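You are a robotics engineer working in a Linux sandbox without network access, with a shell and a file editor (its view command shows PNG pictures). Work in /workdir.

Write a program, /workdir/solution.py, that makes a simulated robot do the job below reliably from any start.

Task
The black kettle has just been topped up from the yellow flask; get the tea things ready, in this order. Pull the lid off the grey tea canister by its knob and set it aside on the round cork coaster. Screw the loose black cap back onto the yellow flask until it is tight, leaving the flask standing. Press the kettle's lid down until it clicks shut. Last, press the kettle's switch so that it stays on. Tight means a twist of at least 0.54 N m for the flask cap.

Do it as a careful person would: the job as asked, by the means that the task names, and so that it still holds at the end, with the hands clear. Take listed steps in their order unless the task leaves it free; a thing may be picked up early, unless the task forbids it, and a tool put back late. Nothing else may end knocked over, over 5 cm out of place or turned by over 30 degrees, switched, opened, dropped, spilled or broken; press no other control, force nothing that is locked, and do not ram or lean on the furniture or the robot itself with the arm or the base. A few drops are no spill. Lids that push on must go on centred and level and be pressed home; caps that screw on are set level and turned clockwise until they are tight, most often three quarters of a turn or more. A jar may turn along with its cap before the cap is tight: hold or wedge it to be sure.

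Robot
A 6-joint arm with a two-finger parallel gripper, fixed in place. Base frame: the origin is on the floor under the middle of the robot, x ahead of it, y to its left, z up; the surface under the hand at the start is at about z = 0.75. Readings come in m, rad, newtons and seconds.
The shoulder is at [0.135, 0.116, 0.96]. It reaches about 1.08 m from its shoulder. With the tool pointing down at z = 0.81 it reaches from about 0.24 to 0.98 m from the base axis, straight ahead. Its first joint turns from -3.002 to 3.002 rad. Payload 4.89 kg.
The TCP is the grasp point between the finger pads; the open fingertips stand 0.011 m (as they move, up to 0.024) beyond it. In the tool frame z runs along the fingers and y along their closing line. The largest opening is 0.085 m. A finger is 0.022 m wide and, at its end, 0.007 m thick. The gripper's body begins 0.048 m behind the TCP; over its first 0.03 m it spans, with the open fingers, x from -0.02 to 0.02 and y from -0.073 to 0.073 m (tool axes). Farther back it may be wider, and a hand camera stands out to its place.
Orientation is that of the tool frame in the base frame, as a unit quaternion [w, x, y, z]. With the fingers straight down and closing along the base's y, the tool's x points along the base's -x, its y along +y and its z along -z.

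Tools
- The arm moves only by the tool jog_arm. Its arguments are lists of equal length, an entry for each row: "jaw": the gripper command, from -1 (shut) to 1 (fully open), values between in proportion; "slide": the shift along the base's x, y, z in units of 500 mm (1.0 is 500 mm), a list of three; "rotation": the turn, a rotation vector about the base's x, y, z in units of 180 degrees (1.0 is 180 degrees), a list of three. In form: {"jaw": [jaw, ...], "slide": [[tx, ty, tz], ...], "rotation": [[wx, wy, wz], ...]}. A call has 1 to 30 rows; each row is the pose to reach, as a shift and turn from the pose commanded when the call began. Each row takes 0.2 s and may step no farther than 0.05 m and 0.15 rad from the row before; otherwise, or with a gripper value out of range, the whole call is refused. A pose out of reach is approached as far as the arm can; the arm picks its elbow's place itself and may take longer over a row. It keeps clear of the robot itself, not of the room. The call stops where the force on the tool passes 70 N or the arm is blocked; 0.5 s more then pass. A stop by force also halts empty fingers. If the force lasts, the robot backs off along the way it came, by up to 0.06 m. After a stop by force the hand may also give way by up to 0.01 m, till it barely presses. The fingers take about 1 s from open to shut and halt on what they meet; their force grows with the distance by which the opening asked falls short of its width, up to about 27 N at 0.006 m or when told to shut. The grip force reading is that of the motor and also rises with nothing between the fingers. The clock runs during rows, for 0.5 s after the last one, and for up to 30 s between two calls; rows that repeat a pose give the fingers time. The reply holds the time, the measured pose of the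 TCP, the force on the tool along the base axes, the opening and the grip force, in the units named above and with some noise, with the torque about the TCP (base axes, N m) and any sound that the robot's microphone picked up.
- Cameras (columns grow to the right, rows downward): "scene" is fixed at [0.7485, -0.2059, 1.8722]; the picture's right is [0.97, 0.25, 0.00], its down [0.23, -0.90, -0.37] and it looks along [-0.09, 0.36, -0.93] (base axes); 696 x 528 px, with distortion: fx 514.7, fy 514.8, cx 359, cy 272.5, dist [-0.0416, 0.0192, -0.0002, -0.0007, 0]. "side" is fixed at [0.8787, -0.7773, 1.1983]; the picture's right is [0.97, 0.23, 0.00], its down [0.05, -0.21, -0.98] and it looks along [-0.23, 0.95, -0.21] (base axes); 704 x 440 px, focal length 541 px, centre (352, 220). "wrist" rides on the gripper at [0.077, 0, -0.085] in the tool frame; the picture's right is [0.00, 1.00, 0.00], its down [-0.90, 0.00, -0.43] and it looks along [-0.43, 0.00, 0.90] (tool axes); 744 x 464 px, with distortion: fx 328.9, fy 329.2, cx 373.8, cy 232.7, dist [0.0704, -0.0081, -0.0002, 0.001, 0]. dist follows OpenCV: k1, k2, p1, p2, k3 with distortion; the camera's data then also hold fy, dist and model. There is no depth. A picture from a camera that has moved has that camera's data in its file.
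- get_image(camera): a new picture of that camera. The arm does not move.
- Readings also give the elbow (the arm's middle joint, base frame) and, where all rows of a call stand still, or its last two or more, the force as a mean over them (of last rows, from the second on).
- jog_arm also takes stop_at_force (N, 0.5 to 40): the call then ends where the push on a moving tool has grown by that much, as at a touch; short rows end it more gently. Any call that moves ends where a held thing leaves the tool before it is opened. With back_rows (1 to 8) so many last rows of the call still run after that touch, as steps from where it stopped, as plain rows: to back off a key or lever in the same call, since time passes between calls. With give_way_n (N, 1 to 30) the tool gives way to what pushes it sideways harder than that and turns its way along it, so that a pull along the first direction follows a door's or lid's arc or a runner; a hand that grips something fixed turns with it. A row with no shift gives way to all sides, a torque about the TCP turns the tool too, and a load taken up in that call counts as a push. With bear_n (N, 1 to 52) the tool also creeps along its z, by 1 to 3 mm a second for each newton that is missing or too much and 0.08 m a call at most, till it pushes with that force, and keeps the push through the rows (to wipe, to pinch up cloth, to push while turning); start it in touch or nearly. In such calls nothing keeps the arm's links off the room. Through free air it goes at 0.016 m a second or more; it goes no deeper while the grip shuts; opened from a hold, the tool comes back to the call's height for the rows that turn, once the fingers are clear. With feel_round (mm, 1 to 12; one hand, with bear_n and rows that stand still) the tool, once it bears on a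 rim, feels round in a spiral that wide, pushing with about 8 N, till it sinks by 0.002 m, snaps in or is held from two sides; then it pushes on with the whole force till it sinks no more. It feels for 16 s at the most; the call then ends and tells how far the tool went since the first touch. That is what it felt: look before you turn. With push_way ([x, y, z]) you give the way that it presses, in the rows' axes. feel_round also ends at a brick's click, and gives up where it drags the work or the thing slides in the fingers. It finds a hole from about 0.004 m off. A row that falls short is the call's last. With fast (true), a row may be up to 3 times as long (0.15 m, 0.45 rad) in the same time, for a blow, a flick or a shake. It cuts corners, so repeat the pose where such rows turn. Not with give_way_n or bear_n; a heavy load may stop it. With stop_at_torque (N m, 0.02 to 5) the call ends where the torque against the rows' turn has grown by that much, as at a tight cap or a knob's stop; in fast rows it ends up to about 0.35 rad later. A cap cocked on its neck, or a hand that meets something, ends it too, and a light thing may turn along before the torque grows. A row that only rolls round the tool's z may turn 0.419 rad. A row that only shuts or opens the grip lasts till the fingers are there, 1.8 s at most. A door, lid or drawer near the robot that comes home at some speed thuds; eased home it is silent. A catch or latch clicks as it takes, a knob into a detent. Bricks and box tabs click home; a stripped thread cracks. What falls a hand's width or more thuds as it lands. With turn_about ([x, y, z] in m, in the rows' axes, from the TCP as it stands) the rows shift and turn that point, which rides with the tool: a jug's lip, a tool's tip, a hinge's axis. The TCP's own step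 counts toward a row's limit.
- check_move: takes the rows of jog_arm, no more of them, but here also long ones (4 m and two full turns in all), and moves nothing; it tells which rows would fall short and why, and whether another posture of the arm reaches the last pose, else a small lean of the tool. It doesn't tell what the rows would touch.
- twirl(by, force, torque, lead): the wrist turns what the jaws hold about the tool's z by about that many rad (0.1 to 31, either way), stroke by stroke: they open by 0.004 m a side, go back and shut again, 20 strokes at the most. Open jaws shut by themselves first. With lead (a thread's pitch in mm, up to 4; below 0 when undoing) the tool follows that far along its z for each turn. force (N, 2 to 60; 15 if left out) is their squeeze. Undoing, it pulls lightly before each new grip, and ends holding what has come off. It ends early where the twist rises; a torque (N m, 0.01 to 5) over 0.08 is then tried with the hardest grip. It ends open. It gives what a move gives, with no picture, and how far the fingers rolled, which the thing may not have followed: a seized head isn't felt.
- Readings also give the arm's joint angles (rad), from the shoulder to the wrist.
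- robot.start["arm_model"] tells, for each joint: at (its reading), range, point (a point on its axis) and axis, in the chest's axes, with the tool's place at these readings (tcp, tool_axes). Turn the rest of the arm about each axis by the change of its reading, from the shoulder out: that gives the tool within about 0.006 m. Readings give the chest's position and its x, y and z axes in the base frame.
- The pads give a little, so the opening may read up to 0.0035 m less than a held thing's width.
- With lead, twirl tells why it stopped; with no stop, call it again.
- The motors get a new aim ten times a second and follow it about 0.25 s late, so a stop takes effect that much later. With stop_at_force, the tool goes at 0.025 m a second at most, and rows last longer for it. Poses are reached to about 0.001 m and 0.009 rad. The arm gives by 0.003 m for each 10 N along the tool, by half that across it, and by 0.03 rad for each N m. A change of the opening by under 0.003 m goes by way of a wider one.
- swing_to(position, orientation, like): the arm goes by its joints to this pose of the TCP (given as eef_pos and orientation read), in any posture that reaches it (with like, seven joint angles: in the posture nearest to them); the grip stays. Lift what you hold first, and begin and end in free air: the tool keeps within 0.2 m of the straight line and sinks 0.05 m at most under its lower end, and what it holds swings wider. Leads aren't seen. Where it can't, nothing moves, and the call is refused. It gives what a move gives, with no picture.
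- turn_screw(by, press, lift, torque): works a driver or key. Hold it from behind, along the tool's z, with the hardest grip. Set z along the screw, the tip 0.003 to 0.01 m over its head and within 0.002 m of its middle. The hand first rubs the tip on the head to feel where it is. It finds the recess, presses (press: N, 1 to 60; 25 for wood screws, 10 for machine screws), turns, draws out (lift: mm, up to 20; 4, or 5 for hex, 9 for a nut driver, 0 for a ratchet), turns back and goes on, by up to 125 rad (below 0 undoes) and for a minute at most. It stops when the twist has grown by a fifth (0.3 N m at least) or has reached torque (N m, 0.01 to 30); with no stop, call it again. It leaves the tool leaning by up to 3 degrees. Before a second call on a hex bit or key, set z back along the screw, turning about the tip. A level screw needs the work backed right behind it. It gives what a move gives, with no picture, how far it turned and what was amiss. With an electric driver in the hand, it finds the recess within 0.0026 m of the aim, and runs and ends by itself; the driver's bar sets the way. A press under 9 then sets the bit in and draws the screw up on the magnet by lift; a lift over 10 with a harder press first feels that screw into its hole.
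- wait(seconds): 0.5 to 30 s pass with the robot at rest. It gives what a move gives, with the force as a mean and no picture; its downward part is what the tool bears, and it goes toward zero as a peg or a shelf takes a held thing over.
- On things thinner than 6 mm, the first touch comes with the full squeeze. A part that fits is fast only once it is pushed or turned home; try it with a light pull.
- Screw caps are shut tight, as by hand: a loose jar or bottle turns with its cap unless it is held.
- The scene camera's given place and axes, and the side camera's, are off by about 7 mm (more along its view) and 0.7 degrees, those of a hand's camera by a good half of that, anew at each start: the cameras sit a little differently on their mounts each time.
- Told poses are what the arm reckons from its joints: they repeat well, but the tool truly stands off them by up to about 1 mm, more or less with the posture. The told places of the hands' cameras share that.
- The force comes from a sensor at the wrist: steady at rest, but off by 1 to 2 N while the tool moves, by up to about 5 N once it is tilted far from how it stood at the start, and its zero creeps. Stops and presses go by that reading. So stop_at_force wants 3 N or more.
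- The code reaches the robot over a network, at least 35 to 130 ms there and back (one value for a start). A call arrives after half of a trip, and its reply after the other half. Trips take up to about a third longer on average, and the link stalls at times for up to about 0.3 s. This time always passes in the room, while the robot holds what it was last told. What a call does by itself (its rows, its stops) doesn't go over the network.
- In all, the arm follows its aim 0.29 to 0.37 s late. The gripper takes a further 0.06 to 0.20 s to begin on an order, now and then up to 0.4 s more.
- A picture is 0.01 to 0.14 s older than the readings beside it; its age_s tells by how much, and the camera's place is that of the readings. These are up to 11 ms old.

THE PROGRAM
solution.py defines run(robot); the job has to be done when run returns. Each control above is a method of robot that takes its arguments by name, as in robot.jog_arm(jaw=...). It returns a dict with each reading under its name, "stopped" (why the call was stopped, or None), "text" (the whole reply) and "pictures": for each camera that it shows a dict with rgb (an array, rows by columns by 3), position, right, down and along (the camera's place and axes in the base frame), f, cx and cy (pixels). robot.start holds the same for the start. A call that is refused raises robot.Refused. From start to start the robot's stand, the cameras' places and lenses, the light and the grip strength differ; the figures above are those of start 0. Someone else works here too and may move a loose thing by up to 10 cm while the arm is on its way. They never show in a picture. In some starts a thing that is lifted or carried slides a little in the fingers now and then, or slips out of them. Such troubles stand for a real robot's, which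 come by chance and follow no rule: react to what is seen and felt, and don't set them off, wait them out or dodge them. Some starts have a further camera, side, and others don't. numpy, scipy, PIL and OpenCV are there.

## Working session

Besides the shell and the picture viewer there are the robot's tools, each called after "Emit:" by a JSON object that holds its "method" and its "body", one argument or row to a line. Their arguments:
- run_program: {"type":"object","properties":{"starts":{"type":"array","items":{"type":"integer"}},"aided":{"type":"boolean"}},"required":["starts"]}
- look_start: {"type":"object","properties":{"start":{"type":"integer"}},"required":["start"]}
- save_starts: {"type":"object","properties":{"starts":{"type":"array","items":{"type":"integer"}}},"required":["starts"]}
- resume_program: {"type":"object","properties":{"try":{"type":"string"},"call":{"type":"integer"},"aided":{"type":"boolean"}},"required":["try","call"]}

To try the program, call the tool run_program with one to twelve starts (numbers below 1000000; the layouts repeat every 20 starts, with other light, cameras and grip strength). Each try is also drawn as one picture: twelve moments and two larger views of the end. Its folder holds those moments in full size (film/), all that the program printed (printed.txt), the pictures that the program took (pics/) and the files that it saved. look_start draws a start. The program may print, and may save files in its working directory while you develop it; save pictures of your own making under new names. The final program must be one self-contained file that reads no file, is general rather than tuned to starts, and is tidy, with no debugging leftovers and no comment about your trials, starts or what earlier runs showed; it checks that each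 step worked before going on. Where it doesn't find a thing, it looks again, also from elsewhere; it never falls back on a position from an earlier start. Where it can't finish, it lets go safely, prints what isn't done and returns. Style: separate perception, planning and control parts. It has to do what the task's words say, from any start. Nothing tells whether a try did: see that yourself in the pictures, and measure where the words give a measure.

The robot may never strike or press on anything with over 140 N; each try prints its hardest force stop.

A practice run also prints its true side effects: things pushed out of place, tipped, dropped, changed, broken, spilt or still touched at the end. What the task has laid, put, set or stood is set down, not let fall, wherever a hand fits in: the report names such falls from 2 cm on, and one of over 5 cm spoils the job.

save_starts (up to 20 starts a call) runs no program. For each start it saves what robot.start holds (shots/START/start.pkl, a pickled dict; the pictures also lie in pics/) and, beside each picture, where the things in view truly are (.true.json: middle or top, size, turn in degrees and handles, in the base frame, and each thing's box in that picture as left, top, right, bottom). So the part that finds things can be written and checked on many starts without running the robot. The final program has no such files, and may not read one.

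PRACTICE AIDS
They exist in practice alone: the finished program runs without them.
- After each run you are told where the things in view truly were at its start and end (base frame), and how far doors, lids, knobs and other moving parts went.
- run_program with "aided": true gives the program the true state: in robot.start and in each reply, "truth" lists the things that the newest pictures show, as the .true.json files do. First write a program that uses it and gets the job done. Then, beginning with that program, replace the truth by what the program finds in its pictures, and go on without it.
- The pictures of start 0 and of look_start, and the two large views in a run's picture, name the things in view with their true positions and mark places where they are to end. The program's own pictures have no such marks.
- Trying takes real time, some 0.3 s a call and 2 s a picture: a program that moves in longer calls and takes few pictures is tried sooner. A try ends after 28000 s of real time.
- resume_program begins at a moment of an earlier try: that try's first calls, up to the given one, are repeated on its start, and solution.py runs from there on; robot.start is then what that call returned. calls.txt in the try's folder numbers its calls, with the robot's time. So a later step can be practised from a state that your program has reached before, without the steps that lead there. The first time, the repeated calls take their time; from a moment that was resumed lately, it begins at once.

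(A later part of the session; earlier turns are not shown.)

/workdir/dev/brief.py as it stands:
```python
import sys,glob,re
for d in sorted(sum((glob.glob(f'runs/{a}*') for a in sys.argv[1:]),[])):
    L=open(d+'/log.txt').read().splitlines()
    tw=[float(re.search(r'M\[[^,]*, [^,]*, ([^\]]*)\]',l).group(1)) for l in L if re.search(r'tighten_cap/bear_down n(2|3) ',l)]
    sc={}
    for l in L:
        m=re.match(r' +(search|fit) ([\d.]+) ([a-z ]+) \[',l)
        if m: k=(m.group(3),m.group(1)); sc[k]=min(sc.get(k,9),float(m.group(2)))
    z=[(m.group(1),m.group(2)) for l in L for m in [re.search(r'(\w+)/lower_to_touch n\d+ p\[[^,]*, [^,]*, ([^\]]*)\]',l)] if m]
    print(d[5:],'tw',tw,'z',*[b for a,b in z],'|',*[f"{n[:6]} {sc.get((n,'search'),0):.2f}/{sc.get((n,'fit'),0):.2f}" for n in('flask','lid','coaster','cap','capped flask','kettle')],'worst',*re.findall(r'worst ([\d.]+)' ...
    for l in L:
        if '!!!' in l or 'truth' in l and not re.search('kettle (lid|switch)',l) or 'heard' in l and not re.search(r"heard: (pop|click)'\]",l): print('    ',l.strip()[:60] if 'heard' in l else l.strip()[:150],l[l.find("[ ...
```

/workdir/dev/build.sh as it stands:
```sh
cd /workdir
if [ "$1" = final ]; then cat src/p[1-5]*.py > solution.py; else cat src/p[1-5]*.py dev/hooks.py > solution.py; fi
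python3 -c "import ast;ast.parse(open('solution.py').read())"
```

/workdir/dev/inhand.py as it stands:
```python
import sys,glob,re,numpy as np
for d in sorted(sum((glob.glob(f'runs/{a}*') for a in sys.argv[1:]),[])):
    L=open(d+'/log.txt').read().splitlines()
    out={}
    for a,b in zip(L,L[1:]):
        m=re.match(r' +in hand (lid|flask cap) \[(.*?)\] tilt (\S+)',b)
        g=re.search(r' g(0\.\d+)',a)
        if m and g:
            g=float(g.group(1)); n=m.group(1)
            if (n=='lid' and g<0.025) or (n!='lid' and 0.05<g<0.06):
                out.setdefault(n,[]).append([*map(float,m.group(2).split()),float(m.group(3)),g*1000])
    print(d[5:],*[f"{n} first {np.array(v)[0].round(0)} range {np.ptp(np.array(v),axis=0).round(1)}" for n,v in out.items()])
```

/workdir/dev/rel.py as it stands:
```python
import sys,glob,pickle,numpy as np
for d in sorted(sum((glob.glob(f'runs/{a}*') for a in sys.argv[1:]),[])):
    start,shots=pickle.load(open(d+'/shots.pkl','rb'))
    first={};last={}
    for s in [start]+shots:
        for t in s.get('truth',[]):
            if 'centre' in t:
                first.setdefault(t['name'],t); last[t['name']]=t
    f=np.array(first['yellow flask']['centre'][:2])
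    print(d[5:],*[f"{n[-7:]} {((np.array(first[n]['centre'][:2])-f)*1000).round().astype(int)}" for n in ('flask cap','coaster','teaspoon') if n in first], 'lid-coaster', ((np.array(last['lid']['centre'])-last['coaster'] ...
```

Emit:
{"method": "run_program", "body": {
  "starts": [2,3,6],
  "aided": true
}}

```text
start 2: the program ran to its end; ended at 255 s after 111 calls; force stops 0; side effects: none; picture: runs/024_start2/film.png
truly, at the start (base frame, m): canister middle [0.85, -0.13, 0.817], turned -90.0 degrees; yellow flask middle [0.55, -0.13, 0.856], turned -90.0 degrees; kettle lid middle [0.535, 0.28, 1.022], turned to 82.0 degrees (shut 0.0, open 82.0); kettle switch middle [0.538, 0.183, 0.788], turned to 0.0 degrees (shut 0.0, open 14.0)
truly, at the end (base frame, m): canister middle [0.85, -0.13, 0.817], turned -90.0 degrees; yellow flask middle [0.548, -0.132, 0.856], turned -96.0 degrees; kettle lid middle [0.486, 0.28, 0.965], turned to -0.0 degrees (shut 0.0, open 82.0); kettle switch middle [0.537, 0.184, 0.779], turned to 14.0 degrees (shut 0.0, open 14.0); flask cap middle [0.548, -0.132, 0.954], turned 1.0 degrees; kettle middle [0.514, 0.28, 0.864], turned 0.0 degrees; mug middle [0.43, 0.04, 0.797], turned -70.0 degrees; kettle base plug middle [0.68, 0.438, 0.9], turned 0.0 degrees; teaspoon middle [0.55, 0.12, 0.757], turned 2.0 degrees; kettle base middle [0.482, 0.28, 0.761], turned 0.0 degrees
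truly, parts that move: kettle lid turns from 0 (shut) to 82 (open) degrees: 82 at the start, -0 to 82 on the way, -0 at the end; kettle switch turns from 0 (shut) to 14 (open) degrees: 0 at the start, 0 to 14 on the way, 14 at the end
case ('slip', 'cap', 'far>0.1 and 0.2<up<0.232 and level_distance(p,job.places["flask"].foot)<0.004')
setback 53 the arm stopped in row 3: the held thing left the tool
The tea things are ready.
calls 111 sim 254.9 real 157

start 3: the program ran to its end; ended at 256 s after 104 calls; force stops 0; side effects: flask/cap tipped; picture: runs/024_start3/film.png
truly, at the start (base frame, m): canister middle [0.9, -0.08, 0.817], turned -90.0 degrees; yellow flask middle [0.6, -0.08, 0.856], turned -90.0 degrees; kettle lid middle [0.585, 0.331, 1.022], turned to 82.0 degrees (shut 0.0, open 82.0); kettle switch middle [0.587, 0.233, 0.788], turned to 0.0 degrees (shut 0.0, open 14.0)
truly, at the end (base frame, m): canister middle [0.9, -0.08, 0.817], turned -90.0 degrees; yellow flask middle [0.6, -0.08, 0.856], turned -90.0 degrees; kettle lid middle [0.585, 0.331, 1.022], turned to 82.0 degrees (shut 0.0, open 82.0); kettle switch middle [0.587, 0.233, 0.788], turned to 0.0 degrees (shut 0.0, open 14.0); mug middle [0.48, 0.09, 0.797], turned -70.0 degrees; flask cap middle [0.432, 0.01, 0.761], turned 14.0 degrees; teaspoon middle [0.6, 0.17, 0.757], turned 2.0 degrees; kettle middle [0.563, 0.33, 0.864], turned 0.0 degrees; kettle base middle [0.532, 0.33, 0.761], turned 0.0 degrees; left desk drawer middle [0.687, -0.07, 0.638], slid to 0.0 (shut 0.0, open 0.29)
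truly, parts that move: kettle lid turns from 0 (shut) to 82 (open) degrees: 82 at the start, 82 to 82 on the way, 82 at the end; kettle switch turns from 0 (shut) to 14 (open) degrees: 0 at the start, 0 to 0 on the way, 0 at the end; left desk drawer slides from 0 (shut) to 290 (open) mm: 0 at the start, 0 to 0 on the way, 0 at the end
case ('slip', 'cap', 'level_distance(p,job.places["flask"].foot)<0.016 and job.arm.position[2]>1.0')
setback 48 the arm stopped in row 3: the held thing left the tool
setback 63 the cap is no longer where it was
setback 76 the cap is no longer where it was
setback 89 the cap is no longer where it was
setback 102 the cap is no longer where it was
Stopped: the cap is no longer where it was. Not done: screwing the cap onto the flask; tightening the cap; shutting the kettle's lid; switching the kettle on.
calls 104 sim 256.4 real 147

start 6: the program ran to its end; ended at 462 s after 212 calls; force stops 0; side effects: flask/cap tipped; picture: runs/024_start6/film.png
truly, at the start (base frame, m): canister middle [0.85, -0.13, 0.817], turned -90.0 degrees; yellow flask middle [0.55, -0.13, 0.856], turned -90.0 degrees; kettle lid middle [0.535, 0.281, 1.022], turned to 82.0 degrees (shut 0.0, open 82.0); kettle switch middle [0.537, 0.183, 0.788], turned to 0.0 degrees (shut 0.0, open 14.0); kettle middle [0.513, 0.28, 0.864], turned 0.0 degrees; mug middle [0.43, 0.04, 0.797], turned -70.0 degrees; teaspoon middle [0.55, 0.12, 0.757], turned 2.0 degrees
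truly, at the end (base frame, m): canister middle [0.85, -0.13, 0.817], turned -90.0 degrees; yellow flask middle [0.55, -0.13, 0.856], turned -90.0 degrees; kettle lid middle [0.535, 0.281, 1.022], turned to 82.0 degrees (shut 0.0, open 82.0); kettle switch middle [0.537, 0.183, 0.788], turned to 0.0 degrees (shut 0.0, open 14.0); flask cap middle [0.634, -0.191, 0.761], turned -150.0 degrees; mug middle [0.43, 0.04, 0.797], turned -70.0 degrees; teaspoon middle [0.55, 0.12, 0.757], turned 2.0 degrees; cleaning cloth middle [0.848, 0.088, 0.755], its own corners [[0.754, -0.022, 0.753], [0.963, -0.012, 0.757], [0.87, 0.121, 0.759], [0.734, 0.183, 0.755]], 88% lying open; lid middle [0.994, -0.141, 0.775], turned -90.0 degrees; coaster middle [1.0, -0.15, 0.753], turned -90.0 degrees
truly, parts that move: kettle lid turns from 0 (shut) to 82 (open) degrees: 82 at the start, 82 to 82 on the way, 82 at the end; kettle switch turns from 0 (shut) to 14 (open) degrees: 0 at the start, 0 to 0 on the way, 0 at the end; middle desk drawer slides from 0 (shut) to 290 (open) mm: 0 at the start, 0 to 0 on the way, 0 at the end
case ('slip', 'cap', 'level_distance(p,job.places["flask"].foot)<0.051 and up>0.24')
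setback 46 the arm stopped in row 3: the held thing left the tool
setback 84 the cap does not go over the neck
setback 123 the cap does not go over the neck
setback 164 the cap does not go over the neck
setback 207 the cap does not go over the neck
Stopped: the cap does not go over the neck. Not done: screwing the cap onto the flask; tightening the cap; shutting the kettle's lid; switching the kettle on.
calls 212 sim 461.9 real 311
```

```bash
cd /workdir; sh dev/build.sh
```

```text
(no output)
```

Emit:
{"method": "run_program", "body": {
  "starts": [20,21,22,23,24,25,26,27,28,29,30,31],
  "aided": true
}}

```text
start 20: the program ran to its end; ended at 200 s after 91 calls; force stops 0; side effects: none; picture: runs/025_start20/film.png
truly, at the start (base frame, m): canister middle [0.95, -0.08, 0.817], turned -90.0 degrees; yellow flask middle [0.65, -0.08, 0.856], turned -90.0 degrees; kettle lid middle [0.635, 0.331, 1.022], turned to 82.0 degrees (shut 0.0, open 82.0); kettle switch middle [0.637, 0.233, 0.788], turned to 0.0 degrees (shut 0.0, open 14.0)
truly, at the end (base frame, m): canister middle [0.95, -0.08, 0.817], turned -90.0 degrees; yellow flask middle [0.648, -0.081, 0.856], turned -91.0 degrees; kettle lid middle [0.586, 0.331, 0.965], turned to -0.0 degrees (shut 0.0, open 82.0); kettle switch middle [0.637, 0.234, 0.779], turned to 14.0 degrees (shut 0.0, open 14.0); flask cap middle [0.648, -0.081, 0.954], turned 10.0 degrees; kettle middle [0.614, 0.33, 0.864], turned 0.0 degrees; mug middle [0.53, 0.09, 0.797], turned -70.0 degrees; kettle base plug middle [0.78, 0.488, 0.9], turned 0.0 degrees; teaspoon middle [0.65, 0.17, 0.757], turned 2.0 degrees; kettle base middle [0.582, 0.33, 0.761], turned 0.0 degrees
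truly, parts that move: kettle lid turns from 0 (shut) to 82 (open) degrees: 82 at the start, -0 to 82 on the way, -0 at the end; kettle switch turns from 0 (shut) to 14 (open) degrees: 0 at the start, 0 to 14 on the way, 14 at the end; surface cleaner bottle trigger turns from 0 (shut) to 20 (open) degrees: -0 at the start, -0 to -0 on the way, -0 at the end
The tea things are ready.
calls 91 sim 200.4 real 148

start 21: the program ran to its end; ended at 200 s after 90 calls; force stops 0; side effects: none; picture: runs/025_start21/film.png
truly, at the start (base frame, m): canister middle [0.85, -0.08, 0.817], turned -90.0 degrees; yellow flask middle [0.55, -0.08, 0.856], turned -90.0 degrees; kettle lid middle [0.535, 0.331, 1.022], turned to 82.0 degrees (shut 0.0, open 82.0); kettle switch middle [0.537, 0.233, 0.788], turned to 0.0 degrees (shut 0.0, open 14.0); kettle middle [0.513, 0.33, 0.864], turned 0.0 degrees
truly, at the end (base frame, m): canister middle [0.85, -0.08, 0.817], turned -90.0 degrees; yellow flask middle [0.548, -0.081, 0.856], turned -90.0 degrees; kettle lid middle [0.486, 0.331, 0.965], turned to -0.0 degrees (shut 0.0, open 82.0); kettle switch middle [0.537, 0.234, 0.779], turned to 14.0 degrees (shut 0.0, open 14.0); flask cap middle [0.548, -0.081, 0.954], turned 8.0 degrees; kettle middle [0.514, 0.33, 0.864], turned 0.0 degrees; mug middle [0.43, 0.09, 0.797], turned -70.0 degrees; kettle base plug middle [0.68, 0.488, 0.9], turned 0.0 degrees; teaspoon middle [0.55, 0.17, 0.757], turned 2.0 degrees; kettle base middle [0.482, 0.33, 0.761], turned 0.0 degrees
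truly, parts that move: kettle lid turns from 0 (shut) to 82 (open) degrees: 82 at the start, -0 to 82 on the way, -0 at the end; kettle switch turns from 0 (shut) to 14 (open) degrees: 0 at the start, 0 to 14 on the way, 14 at the end; middle desk drawer slides from 0 (shut) to 290 (open) mm: 0 at the start, 0 to 0 on the way, 0 at the end; surface cleaner bottle trigger turns from 0 (shut) to 20 (open) degrees: -0 at the start, -0 to -0 on the way, -0 at the end
The tea things are ready.
calls 90 sim 199.8 real 158

start 22: the program ran to its end; ended at 214 s after 96 calls; force stops 0; side effects: none; picture: runs/025_start22/film.png
truly, at the start (base frame, m): canister middle [0.85, -0.13, 0.817], turned -90.0 degrees; yellow flask middle [0.55, -0.13, 0.856], turned -90.0 degrees; kettle lid middle [0.535, 0.281, 1.022], turned to 82.0 degrees (shut 0.0, open 82.0); kettle switch middle [0.537, 0.183, 0.788], turned to 0.0 degrees (shut 0.0, open 14.0)
truly, at the end (base frame, m): canister middle [0.85, -0.13, 0.817], turned -90.0 degrees; yellow flask middle [0.55, -0.132, 0.856], turned -90.0 degrees; kettle lid middle [0.486, 0.281, 0.965], turned to -0.0 degrees (shut 0.0, open 82.0); kettle switch middle [0.537, 0.184, 0.779], turned to 14.0 degrees (shut 0.0, open 14.0); flask cap middle [0.55, -0.132, 0.954], turned 8.0 degrees; kettle middle [0.513, 0.28, 0.864], turned 0.0 degrees; mug middle [0.43, 0.04, 0.797], turned -70.0 degrees; kettle base plug middle [0.68, 0.438, 0.9], turned 0.0 degrees; teaspoon middle [0.55, 0.12, 0.757], turned 2.0 degrees; kettle base middle [0.482, 0.28, 0.761], turned 0.0 degrees
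truly, parts that move: kettle lid turns from 0 (shut) to 82 (open) degrees: 82 at the start, -0 to 82 on the way, -0 at the end; kettle switch turns from 0 (shut) to 14 (open) degrees: 0 at the start, 0 to 14 on the way, 14 at the end; left desk drawer slides from 0 (shut) to 290 (open) mm: 0 at the start, 0 to 0 on the way, 0 at the end; middle desk drawer slides from 0 (shut) to 290 (open) mm: 0 at the start, 0 to 0 on the way, 0 at the end; surface cleaner bottle trigger turns from 0 (shut) to 20 (open) degrees: -0 at the start, -0 to -0 on the way, -0 at the end
The tea things are ready.
calls 96 sim 214.1 real 155

start 23: the program ran to its end; ended at 101 s after 54 calls; force stops 0; side effects: none; picture: runs/025_start23/film.png
truly, at the start (base frame, m): canister middle [0.9, -0.08, 0.817], turned -90.0 degrees; yellow flask middle [0.6, -0.08, 0.856], turned -90.0 degrees; kettle lid middle [0.585, 0.331, 1.022], turned to 82.0 degrees (shut 0.0, open 82.0); kettle switch middle [0.587, 0.233, 0.788], turned to 0.0 degrees (shut 0.0, open 14.0); mug middle [0.48, 0.09, 0.797], turned -70.0 degrees
truly, at the end (base frame, m): canister middle [0.9, -0.08, 0.817], turned -90.0 degrees; yellow flask middle [0.6, -0.08, 0.856], turned -90.0 degrees; kettle lid middle [0.585, 0.331, 1.022], turned to 82.0 degrees (shut 0.0, open 82.0); kettle switch middle [0.587, 0.233, 0.788], turned to 0.0 degrees (shut 0.0, open 14.0); flask cap middle [0.72, -0.16, 0.761], turned -90.0 degrees; mug middle [0.48, 0.09, 0.797], turned -70.0 degrees; teaspoon middle [0.6, 0.17, 0.757], turned 2.0 degrees; cleaning cloth middle [0.898, 0.138, 0.755], its own corners [[0.804, 0.028, 0.753], [1.013, 0.038, 0.757], [0.92, 0.171, 0.759], [0.784, 0.233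, 0.755]], 88% lying open
truly, parts that move: kettle lid turns from 0 (shut) to 82 (open) degrees: 82 at the start, 82 to 82 on the way, 82 at the end; kettle switch turns from 0 (shut) to 14 (open) degrees: 0 at the start, 0 to 0 on the way, 0 at the end; middle desk drawer slides from 0 (shut) to 290 (open) mm: 0 at the start, 0 to 0 on the way, 0 at the end
setback 35 the hand has no room to take the cap
setback 40 the hand has no room to take the cap
setback 44 the hand has no room to take the cap
setback 49 the hand has no room to take the cap
setback 53 the hand has no room to take the cap
Stopped: the hand has no room to take the cap. Not done: screwing the cap onto the flask; tightening the cap; shutting the kettle's lid; switching the kettle on.
calls 54 sim 100.7 real 90

start 24: the program ran to its end; ended at 199 s after 91 calls; force stops 0; side effects: none; picture: runs/025_start24/film.png
truly, at the start (base frame, m): canister middle [0.95, -0.08, 0.817], turned -90.0 degrees; yellow flask middle [0.65, -0.08, 0.856], turned -90.0 degrees; kettle lid middle [0.635, 0.33, 1.022], turned to 82.0 degrees (shut 0.0, open 82.0); kettle switch middle [0.638, 0.233, 0.788], turned to 0.0 degrees (shut 0.0, open 14.0); kettle middle [0.614, 0.33, 0.864], turned 0.0 degrees; mug middle [0.53, 0.09, 0.797], turned -70.0 degrees
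truly, at the end (base frame, m): canister middle [0.95, -0.08, 0.817], turned -90.0 degrees; yellow flask middle [0.649, -0.083, 0.856], turned -90.0 degrees; kettle lid middle [0.586, 0.33, 0.965], turned to -0.0 degrees (shut 0.0, open 82.0); kettle switch middle [0.637, 0.234, 0.779], turned to 14.0 degrees (shut 0.0, open 14.0); flask cap middle [0.649, -0.083, 0.954], turned 11.0 degrees; kettle middle [0.614, 0.33, 0.864], turned 0.0 degrees; mug middle [0.53, 0.09, 0.797], turned -70.0 degrees; kettle base plug middle [0.78, 0.488, 0.9], turned 0.0 degrees; teaspoon middle [0.65, 0.17, 0.757], turned 2.0 degrees; kettle base middle [0.582, 0.33, 0.761], turned 0.0 degrees
truly, parts that move: kettle lid turns from 0 (shut) to 82 (open) degrees: 82 at the start, -0 to 82 on the way, -0 at the end; kettle switch turns from 0 (shut) to 14 (open) degrees: 0 at the start, 0 to 14 on the way, 14 at the end; surface cleaner bottle trigger turns from 0 (shut) to 20 (open) degrees: -0 at the start, -0 to -0 on the way, -0 at the end
The tea things are ready.
calls 91 sim 199.2 real 163

start 25: the program ran to its end; ended at 196 s after 88 calls; force stops 0; side effects: none; picture: runs/025_start25/film.png
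truly, at the start (base frame, m): canister middle [0.85, -0.08, 0.817], turned -90.0 degrees; yellow flask middle [0.55, -0.08, 0.856], turned -90.0 degrees; kettle lid middle [0.535, 0.331, 1.022], turned to 82.0 degrees (shut 0.0, open 82.0); kettle switch middle [0.537, 0.233, 0.788], turned to 0.0 degrees (shut 0.0, open 14.0)
truly, at the end (base frame, m): canister middle [0.85, -0.08, 0.817], turned -90.0 degrees; yellow flask middle [0.55, -0.08, 0.856], turned -88.0 degrees; kettle lid middle [0.486, 0.331, 0.965], turned to -0.0 degrees (shut 0.0, open 82.0); kettle switch middle [0.537, 0.234, 0.779], turned to 14.0 degrees (shut 0.0, open 14.0); flask cap middle [0.55, -0.08, 0.954], turned 13.0 degrees; kettle middle [0.514, 0.33, 0.864], turned 0.0 degrees; mug middle [0.43, 0.09, 0.797], turned -70.0 degrees; kettle base plug middle [0.68, 0.488, 0.9], turned 0.0 degrees; teaspoon middle [0.55, 0.17, 0.757], turned 2.0 degrees; kettle base middle [0.482, 0.33, 0.761], turned 0.0 degrees
truly, parts that move: kettle lid turns from 0 (shut) to 82 (open) degrees: 82 at the start, -0 to 82 on the way, -0 at the end; kettle switch turns from 0 (shut) to 14 (open) degrees: 0 at the start, 0 to 14 on the way, 14 at the end; surface cleaner bottle trigger turns from 0 (shut) to 20 (open) degrees: -0 at the start, -0 to -0 on the way, -0 at the end
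The tea things are ready.
calls 88 sim 195.7 real 145

start 26: the program ran to its end; ended at 215 s after 99 calls; force stops 0; side effects: none; picture: runs/025_start26/film.png
truly, at the start (base frame, m): canister middle [0.85, -0.13, 0.817], turned -90.0 degrees; yellow flask middle [0.55, -0.13, 0.856], turned -90.0 degrees; kettle lid middle [0.535, 0.28, 1.022], turned to 82.0 degrees (shut 0.0, open 82.0); kettle switch middle [0.538, 0.183, 0.788], turned to 0.0 degrees (shut 0.0, open 14.0)
truly, at the end (base frame, m): canister middle [0.85, -0.13, 0.817], turned -90.0 degrees; yellow flask middle [0.55, -0.132, 0.856], turned -92.0 degrees; kettle lid middle [0.486, 0.28, 0.965], turned to -0.0 degrees (shut 0.0, open 82.0); kettle switch middle [0.537, 0.184, 0.779], turned to 14.0 degrees (shut 0.0, open 14.0); flask cap middle [0.55, -0.132, 0.954], turned 1.0 degrees; kettle middle [0.514, 0.28, 0.864], turned 0.0 degrees; mug middle [0.43, 0.04, 0.797], turned -70.0 degrees; kettle base plug middle [0.68, 0.438, 0.9], turned 0.0 degrees; teaspoon middle [0.55, 0.12, 0.757], turned 2.0 degrees; kettle base middle [0.482, 0.28, 0.761], turned 0.0 degrees
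truly, parts that move: kettle lid turns from 0 (shut) to 82 (open) degrees: 82 at the start, -0 to 82 on the way, -0 at the end; kettle switch turns from 0 (shut) to 14 (open) degrees: 0 at the start, 0 to 14 on the way, 14 at the end; left desk drawer slides from 0 (shut) to 290 (open) mm: 0 at the start, 0 to 0 on the way, 0 at the end; middle desk drawer slides from 0 (shut) to 290 (open) mm: 0 at the start, 0 to 0 on the way, 0 at the end; surface cleaner bottle trigger turns from 0 (shut) to 20 (open) degrees: -0 at the start, -0 to -0 on the way, -0 at the end
The tea things are ready.
calls 99 sim 215.1 real 157

start 27: the program ran to its end; ended at 198 s after 95 calls; force stops 0; side effects: none; picture: runs/025_start27/film.png
truly, at the start (base frame, m): canister middle [0.9, -0.08, 0.817], turned -90.0 degrees; yellow flask middle [0.6, -0.08, 0.856], turned -90.0 degrees; kettle lid middle [0.585, 0.33, 1.022], turned to 82.0 degrees (shut 0.0, open 82.0); kettle switch middle [0.588, 0.233, 0.788], turned to 0.0 degrees (shut 0.0, open 14.0)
truly, at the end (base frame, m): canister middle [0.9, -0.08, 0.817], turned -90.0 degrees; yellow flask middle [0.599, -0.081, 0.856], turned -89.0 degrees; kettle lid middle [0.536, 0.33, 0.965], turned to -0.0 degrees (shut 0.0, open 82.0); kettle switch middle [0.587, 0.234, 0.779], turned to 14.0 degrees (shut 0.0, open 14.0); flask cap middle [0.599, -0.081, 0.954], turned 12.0 degrees; kettle middle [0.564, 0.33, 0.864], turned 0.0 degrees; mug middle [0.48, 0.09, 0.797], turned -70.0 degrees; kettle base plug middle [0.73, 0.488, 0.9], turned 0.0 degrees; teaspoon middle [0.6, 0.17, 0.757], turned 2.0 degrees; kettle base middle [0.532, 0.33, 0.761], turned 0.0 degrees
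truly, parts that move: kettle lid turns from 0 (shut) to 82 (open) degrees: 82 at the start, -0 to 82 on the way, -0 at the end; kettle switch turns from 0 (shut) to 14 (open) degrees: 0 at the start, 0 to 14 on the way, 14 at the end; surface cleaner bottle trigger turns from 0 (shut) to 20 (open) degrees: -0 at the start, -0 to -0 on the way, -0 at the end
The tea things are ready.
calls 95 sim 197.5 real 140

start 28: the program ran to its end; ended at 199 s after 90 calls; force stops 0; side effects: none; picture: runs/025_start28/film.png
truly, at the start (base frame, m): canister middle [0.95, -0.08, 0.817], turned -90.0 degrees; yellow flask middle [0.65, -0.08, 0.856], turned -90.0 degrees; kettle lid middle [0.635, 0.33, 1.022], turned to 82.0 degrees (shut 0.0, open 82.0); kettle switch middle [0.638, 0.233, 0.788], turned to 0.0 degrees (shut 0.0, open 14.0)
truly, at the end (base frame, m): canister middle [0.95, -0.08, 0.817], turned -90.0 degrees; yellow flask middle [0.651, -0.08, 0.856], turned -88.0 degrees; kettle lid middle [0.586, 0.33, 0.965], turned to -0.0 degrees (shut 0.0, open 82.0); kettle switch middle [0.637, 0.234, 0.779], turned to 14.0 degrees (shut 0.0, open 14.0); flask cap middle [0.651, -0.08, 0.954], turned 15.0 degrees; kettle middle [0.614, 0.33, 0.864], turned 0.0 degrees; mug middle [0.53, 0.09, 0.797], turned -70.0 degrees; kettle base plug middle [0.78, 0.488, 0.9], turned 0.0 degrees; teaspoon middle [0.65, 0.17, 0.757], turned 2.0 degrees; kettle base middle [0.582, 0.33, 0.761], turned 0.0 degrees
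truly, parts that move: kettle lid turns from 0 (shut) to 82 (open) degrees: 82 at the start, -0 to 82 on the way, -0 at the end; kettle switch turns from 0 (shut) to 14 (open) degrees: 0 at the start, 0 to 14 on the way, 14 at the end; left desk drawer slides from 0 (shut) to 290 (open) mm: 0 at the start, 0 to 0 on the way, 0 at the end; surface cleaner bottle trigger turns from 0 (shut) to 20 (open) degrees: -0 at the start, -0 to -0 on the way, -0 at the end
The tea things are ready.
calls 90 sim 198.5 real 144

start 29: the program ran to its end; ended at 199 s after 93 calls; force stops 0; side effects: none; picture: runs/025_start29/film.png
truly, at the start (base frame, m): canister middle [0.85, -0.08, 0.817], turned -90.0 degrees; yellow flask middle [0.55, -0.08, 0.856], turned -90.0 degrees; kettle lid middle [0.535, 0.33, 1.022], turned to 82.0 degrees (shut 0.0, open 82.0); kettle switch middle [0.538, 0.233, 0.788], turned to 0.0 degrees (shut 0.0, open 14.0); kettle middle [0.514, 0.33, 0.864], turned 0.0 degrees; kettle base plug middle [0.68, 0.488, 0.9], turned 0.0 degrees; kettle base middle [0.482, 0.33, 0.761], turned 0.0 degrees
truly, at the end (base frame, m): canister middle [0.85, -0.08, 0.817], turned -90.0 degrees; yellow flask middle [0.549, -0.08, 0.856], turned -89.0 degrees; kettle lid middle [0.486, 0.33, 0.965], turned to -0.0 degrees (shut 0.0, open 82.0); kettle switch middle [0.537, 0.234, 0.779], turned to 14.0 degrees (shut 0.0, open 14.0); flask cap middle [0.549, -0.08, 0.954], turned 12.0 degrees; kettle middle [0.514, 0.33, 0.864], turned 0.0 degrees; mug middle [0.43, 0.09, 0.797], turned -70.0 degrees; kettle base plug middle [0.68, 0.488, 0.9], turned 0.0 degrees; teaspoon middle [0.55, 0.17, 0.757], turned 2.0 degrees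; kettle base middle [0.482, 0.33, 0.761], turned 0.0 degrees
truly, parts that move: kettle lid turns from 0 (shut) to 82 (open) degrees: 82 at the start, -0 to 82 on the way, -0 at the end; kettle switch turns from 0 (shut) to 14 (open) degrees: 0 at the start, 0 to 14 on the way, 14 at the end
The tea things are ready.
calls 93 sim 198.8 real 145

start 30: the program ran to its end; ended at 217 s after 96 calls; force stops 0; side effects: none; picture: runs/025_start30/film.png
truly, at the start (base frame, m): canister middle [0.85, -0.13, 0.817], turned -90.0 degrees; yellow flask middle [0.55, -0.13, 0.856], turned -90.0 degrees; kettle lid middle [0.535, 0.28, 1.022], turned to 82.0 degrees (shut 0.0, open 82.0); kettle switch middle [0.538, 0.183, 0.788], turned to 0.0 degrees (shut 0.0, open 14.0); kettle middle [0.514, 0.28, 0.864], turned 0.0 degrees
truly, at the end (base frame, m): canister middle [0.85, -0.13, 0.817], turned -90.0 degrees; yellow flask middle [0.55, -0.131, 0.856], turned -90.0 degrees; kettle lid middle [0.486, 0.28, 0.965], turned to -0.0 degrees (shut 0.0, open 82.0); kettle switch middle [0.537, 0.184, 0.779], turned to 14.0 degrees (shut 0.0, open 14.0); flask cap middle [0.55, -0.131, 0.954], turned 7.0 degrees; kettle middle [0.514, 0.28, 0.864], turned 0.0 degrees; mug middle [0.43, 0.04, 0.797], turned -70.0 degrees; kettle base plug middle [0.68, 0.438, 0.9], turned 0.0 degrees; teaspoon middle [0.55, 0.12, 0.757], turned 2.0 degrees
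truly, parts that move: kettle lid turns from 0 (shut) to 82 (open) degrees: 82 at the start, -0 to 82 on the way, -0 at the end; kettle switch turns from 0 (shut) to 14 (open) degrees: 0 at the start, 0 to 14 on the way, 14 at the end; surface cleaner bottle trigger turns from 0 (shut) to 20 (open) degrees: -0 at the start, -0 to -0 on the way, -0 at the end
The tea things are ready.
calls 96 sim 216.8 real 165

start 31: the program ran to its end; ended at 269 s after 119 calls; force stops 0; side effects: none; picture: runs/025_start31/film.png
truly, at the start (base frame, m): canister middle [0.9, -0.08, 0.817], turned -90.0 degrees; yellow flask middle [0.6, -0.08, 0.856], turned -90.0 degrees; kettle lid middle [0.585, 0.33, 1.022], turned to 82.0 degrees (shut 0.0, open 82.0); kettle switch middle [0.588, 0.233, 0.788], turned to 0.0 degrees (shut 0.0, open 14.0)
truly, at the end (base frame, m): canister middle [0.9, -0.08, 0.817], turned -90.0 degrees; yellow flask middle [0.598, -0.081, 0.856], turned -89.0 degrees; kettle lid middle [0.536, 0.33, 0.965], turned to -0.0 degrees (shut 0.0, open 82.0); kettle switch middle [0.587, 0.234, 0.779], turned to 14.0 degrees (shut 0.0, open 14.0); flask cap middle [0.598, -0.081, 0.954], turned 9.0 degrees; kettle middle [0.564, 0.33, 0.864], turned 0.0 degrees; mug middle [0.48, 0.09, 0.797], turned -70.0 degrees; kettle base plug middle [0.73, 0.488, 0.9], turned 0.0 degrees; teaspoon middle [0.6, 0.17, 0.757], turned 2.0 degrees; kettle base middle [0.532, 0.33, 0.761], turned 0.0 degrees
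truly, parts that move: kettle lid turns from 0 (shut) to 82 (open) degrees: 82 at the start, -0 to 82 on the way, -0 at the end; kettle switch turns from 0 (shut) to 14 (open) degrees: 0 at the start, 0 to 14 on the way, 14 at the end; middle desk drawer slides from 0 (shut) to 290 (open) mm: 0 at the start, 0 to 0 on the way, 0 at the end
setback 47 the cap has slid in the fingers
The tea things are ready.
calls 119 sim 268.4 real 186
```

```bash
cd /workdir; python3 dev/brief.py 025 | sed -E 's/coaste [^ ]+ //' | cut -c1-190; python3 dev/inhand.py 025 | sed -E 's/first \[[^]]*\]//g'; python3 dev/rel.py 025 | sed 's/easpoon.*lid-/ /'
```

```text
025_start20 tw [0.05, 0.04, 0.48, 0.64, 0.76] z 0.8083 0.9711 0.9888 0.9938 0.8019 | flask 0.74/0.91 lid 0.83/1.00 cap 0.78/0.85 capped 0.77/1.00 kettle 0.39/0.49 worst 0.24
025_start21 tw [0.04, 0.05, 0.52, 0.63, 0.7] z 0.8111 0.9715 0.9889 0.9936 0.8027 | flask 0.70/0.93 lid 0.71/1.00 cap 0.85/0.81 capped 0.77/1.00 kettle 0.41/0.53 worst 0.26
025_start22 tw [0.01, 0.01, 0.41, 0.57, 0.69] z 0.8108 0.9705 0.9894 0.9939 0.8026 | flask 0.60/0.87 lid 0.75/0.96 cap 0.82/0.79 capped 0.75/0.97 kettle 0.43/0.55 worst 0.53
025_start23 tw [] z 0.8084 | flask 0.63/0.92 lid 0.76/0.93 cap 0.89/0.97 capped 0.00/0.00 kettle 0.53/0.00 worst 0.46
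     !!!!! ('the hand has no room to take the cap',) 
     !!!!! ('the hand has no room to take the cap',) 
     !!!!! ('the hand has no room to take the cap',) 
     !!!!! ('the hand has no room to take the cap',) 
     !!!!! ('the hand has no room to take the cap',) 
025_start24 tw [0.02, 0.03, 0.46, 0.55, 0.72] z 0.808 0.9712 0.9891 0.9939 0.8026 | flask 0.69/0.90 lid 0.82/1.00 cap 0.78/0.85 capped 0.76/0.98 kettle 0.41/0.53 worst 0.20
025_start25 tw [0.0, -0.02, 0.48, 0.64] z 0.81 0.9704 0.989 0.9937 0.8024 | flask 0.84/0.98 lid 0.73/1.00 cap 0.83/0.83 capped 0.77/1.00 kettle 0.36/0.49 worst 0.20
025_start26 tw [0.0, 0.02, 0.49, 0.64, 0.67] z 0.8108 0.9705 0.9886 0.9931 0.8022 | flask 0.73/0.94 lid 0.75/1.00 cap 0.78/0.89 capped 0.79/0.97 kettle 0.43/0.53 worst 0.50
025_start27 tw [0.06, 0.03, 0.45, 0.62, 0.67] z 0.8104 0.9713 0.989 0.9936 0.8025 | flask 0.74/0.83 lid 0.72/1.00 cap 0.87/0.83 capped 0.77/1.00 kettle 0.42/0.51 worst 0.25
025_start28 tw [0.03, 0.01, 0.51, 0.68] z 0.8066 0.9712 0.9888 0.9933 0.8021 | flask 0.70/0.96 lid 0.80/0.98 cap 0.77/0.83 capped 0.78/1.00 kettle 0.41/0.48 worst 0.19
025_start29 tw [0.02, 0.02, 0.49, 0.65] z 0.8105 0.9709 0.989 0.9938 0.8029 | flask 0.72/0.94 lid 0.72/1.00 cap 0.85/0.77 capped 0.75/1.00 kettle 0.44/0.47 worst 0.45
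025_start30 tw [0.01, 0.0, 0.48, 0.59, 0.71] z 0.8107 0.9707 0.9886 0.9936 0.8015 | flask 0.64/1.00 lid 0.77/1.00 cap 0.76/0.80 capped 0.73/0.99 kettle 0.42/0.53 worst 0.35
025_start31 tw [0.02, 0.03, 0.52, 0.63, 0.71] z 0.8125 0.7862 0.9714 0.9893 0.994 0.8027 | flask 0.72/0.86 lid 0.73/1.00 cap 0.77/0.95 capped 0.10/1.00 kettle 0.43/0.54 worst 0.39
     !!!!! ('the cap has slid in the fingers',) 
025_start20 lid  range [0.9 0.7 0.5 0.  0. ] flask cap  range [1.4 2.  1.  0.  0. ]
025_start21 lid  range [0.8 0.7 0.6 0.  0. ] flask cap  range [1.  1.1 1.  0.  0. ]
025_start22 lid  range [0.8 0.5 0.6 1.  0. ] flask cap  range [1.4 1.  1.1 1.  0.4]
025_start23 lid  range [1.  2.2 0.5 5.  0. ]
025_start24 lid  range [0.6 0.8 0.4 0.  0. ] flask cap  range [2.1 2.3 1.  0.  0. ]
025_start25 lid  range [0.8 0.8 0.4 2.  0. ] flask cap  range [1.3 1.2 1.1 0.  0. ]
025_start26 lid  range [0.6 0.9 0.7 1.  0. ] flask cap  range [1.3 0.8 1.2 0.  0. ]
025_start27 lid  range [0.6 1.2 0.9 1.  0. ] flask cap  range [0.8 1.1 1.  1.  0. ]
025_start28 lid  range [1.9 1.1 1.3 2.  0. ] flask cap  range [0.8 1.1 0.9 0.  0. ]
025_start29 lid  range [0.8 0.7 0.8 1.  0. ] flask cap  range [1.2 1.1 1.2 1.  0. ]
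025_start30 lid  range [0.5 0.8 0.5 0.  0. ] flask cap  range [1.3 0.8 1.  0.  0. ]
025_start31 lid  range [0.5 1.9 1.1 4.  0. ] flask cap  range [ 1.4  1.8 11.5  1.   0.4]
025_start20 ask cap [120 -80] coaster [450 -20]  coaster [  1. -13.  23.] 4
025_start21 ask cap [120 -80] coaster [450 -20]  coaster [-9. -8. 23.] 4
025_start22 ask cap [120 -80] coaster [450 -20]  coaster [-11.   3.  22.] 4
025_start23 ask cap [120 -80] coaster [450 -20]  coaster [ 4. 11. 22.] 4
025_start24 ask cap [120 -80] coaster [450 -20]  coaster [10. -6. 22.] 4
025_start25 ask cap [120 -80] coaster [450 -20]  coaster [-10.  -7.  23.] 4
025_start26 ask cap [120 -80] coaster [450 -20]  coaster [-6. 11. 23.] 4
025_start27 ask cap [120 -80] coaster [450 -20]  coaster [-8. -7. 22.] 4
025_start28 ask cap [120 -80] coaster [450 -20]  coaster [10. -6. 23.] 4
025_start29 ask cap [120 -80] coaster [450 -20]  coaster [-8. -8. 22.] 4
025_start30 ask cap [120 -80] coaster [450 -20]  coaster [-7. 10. 23.] 4
025_start31 ask cap [120 -80] coaster [450 -20]  coaster [-9. -8. 22.] 4
```

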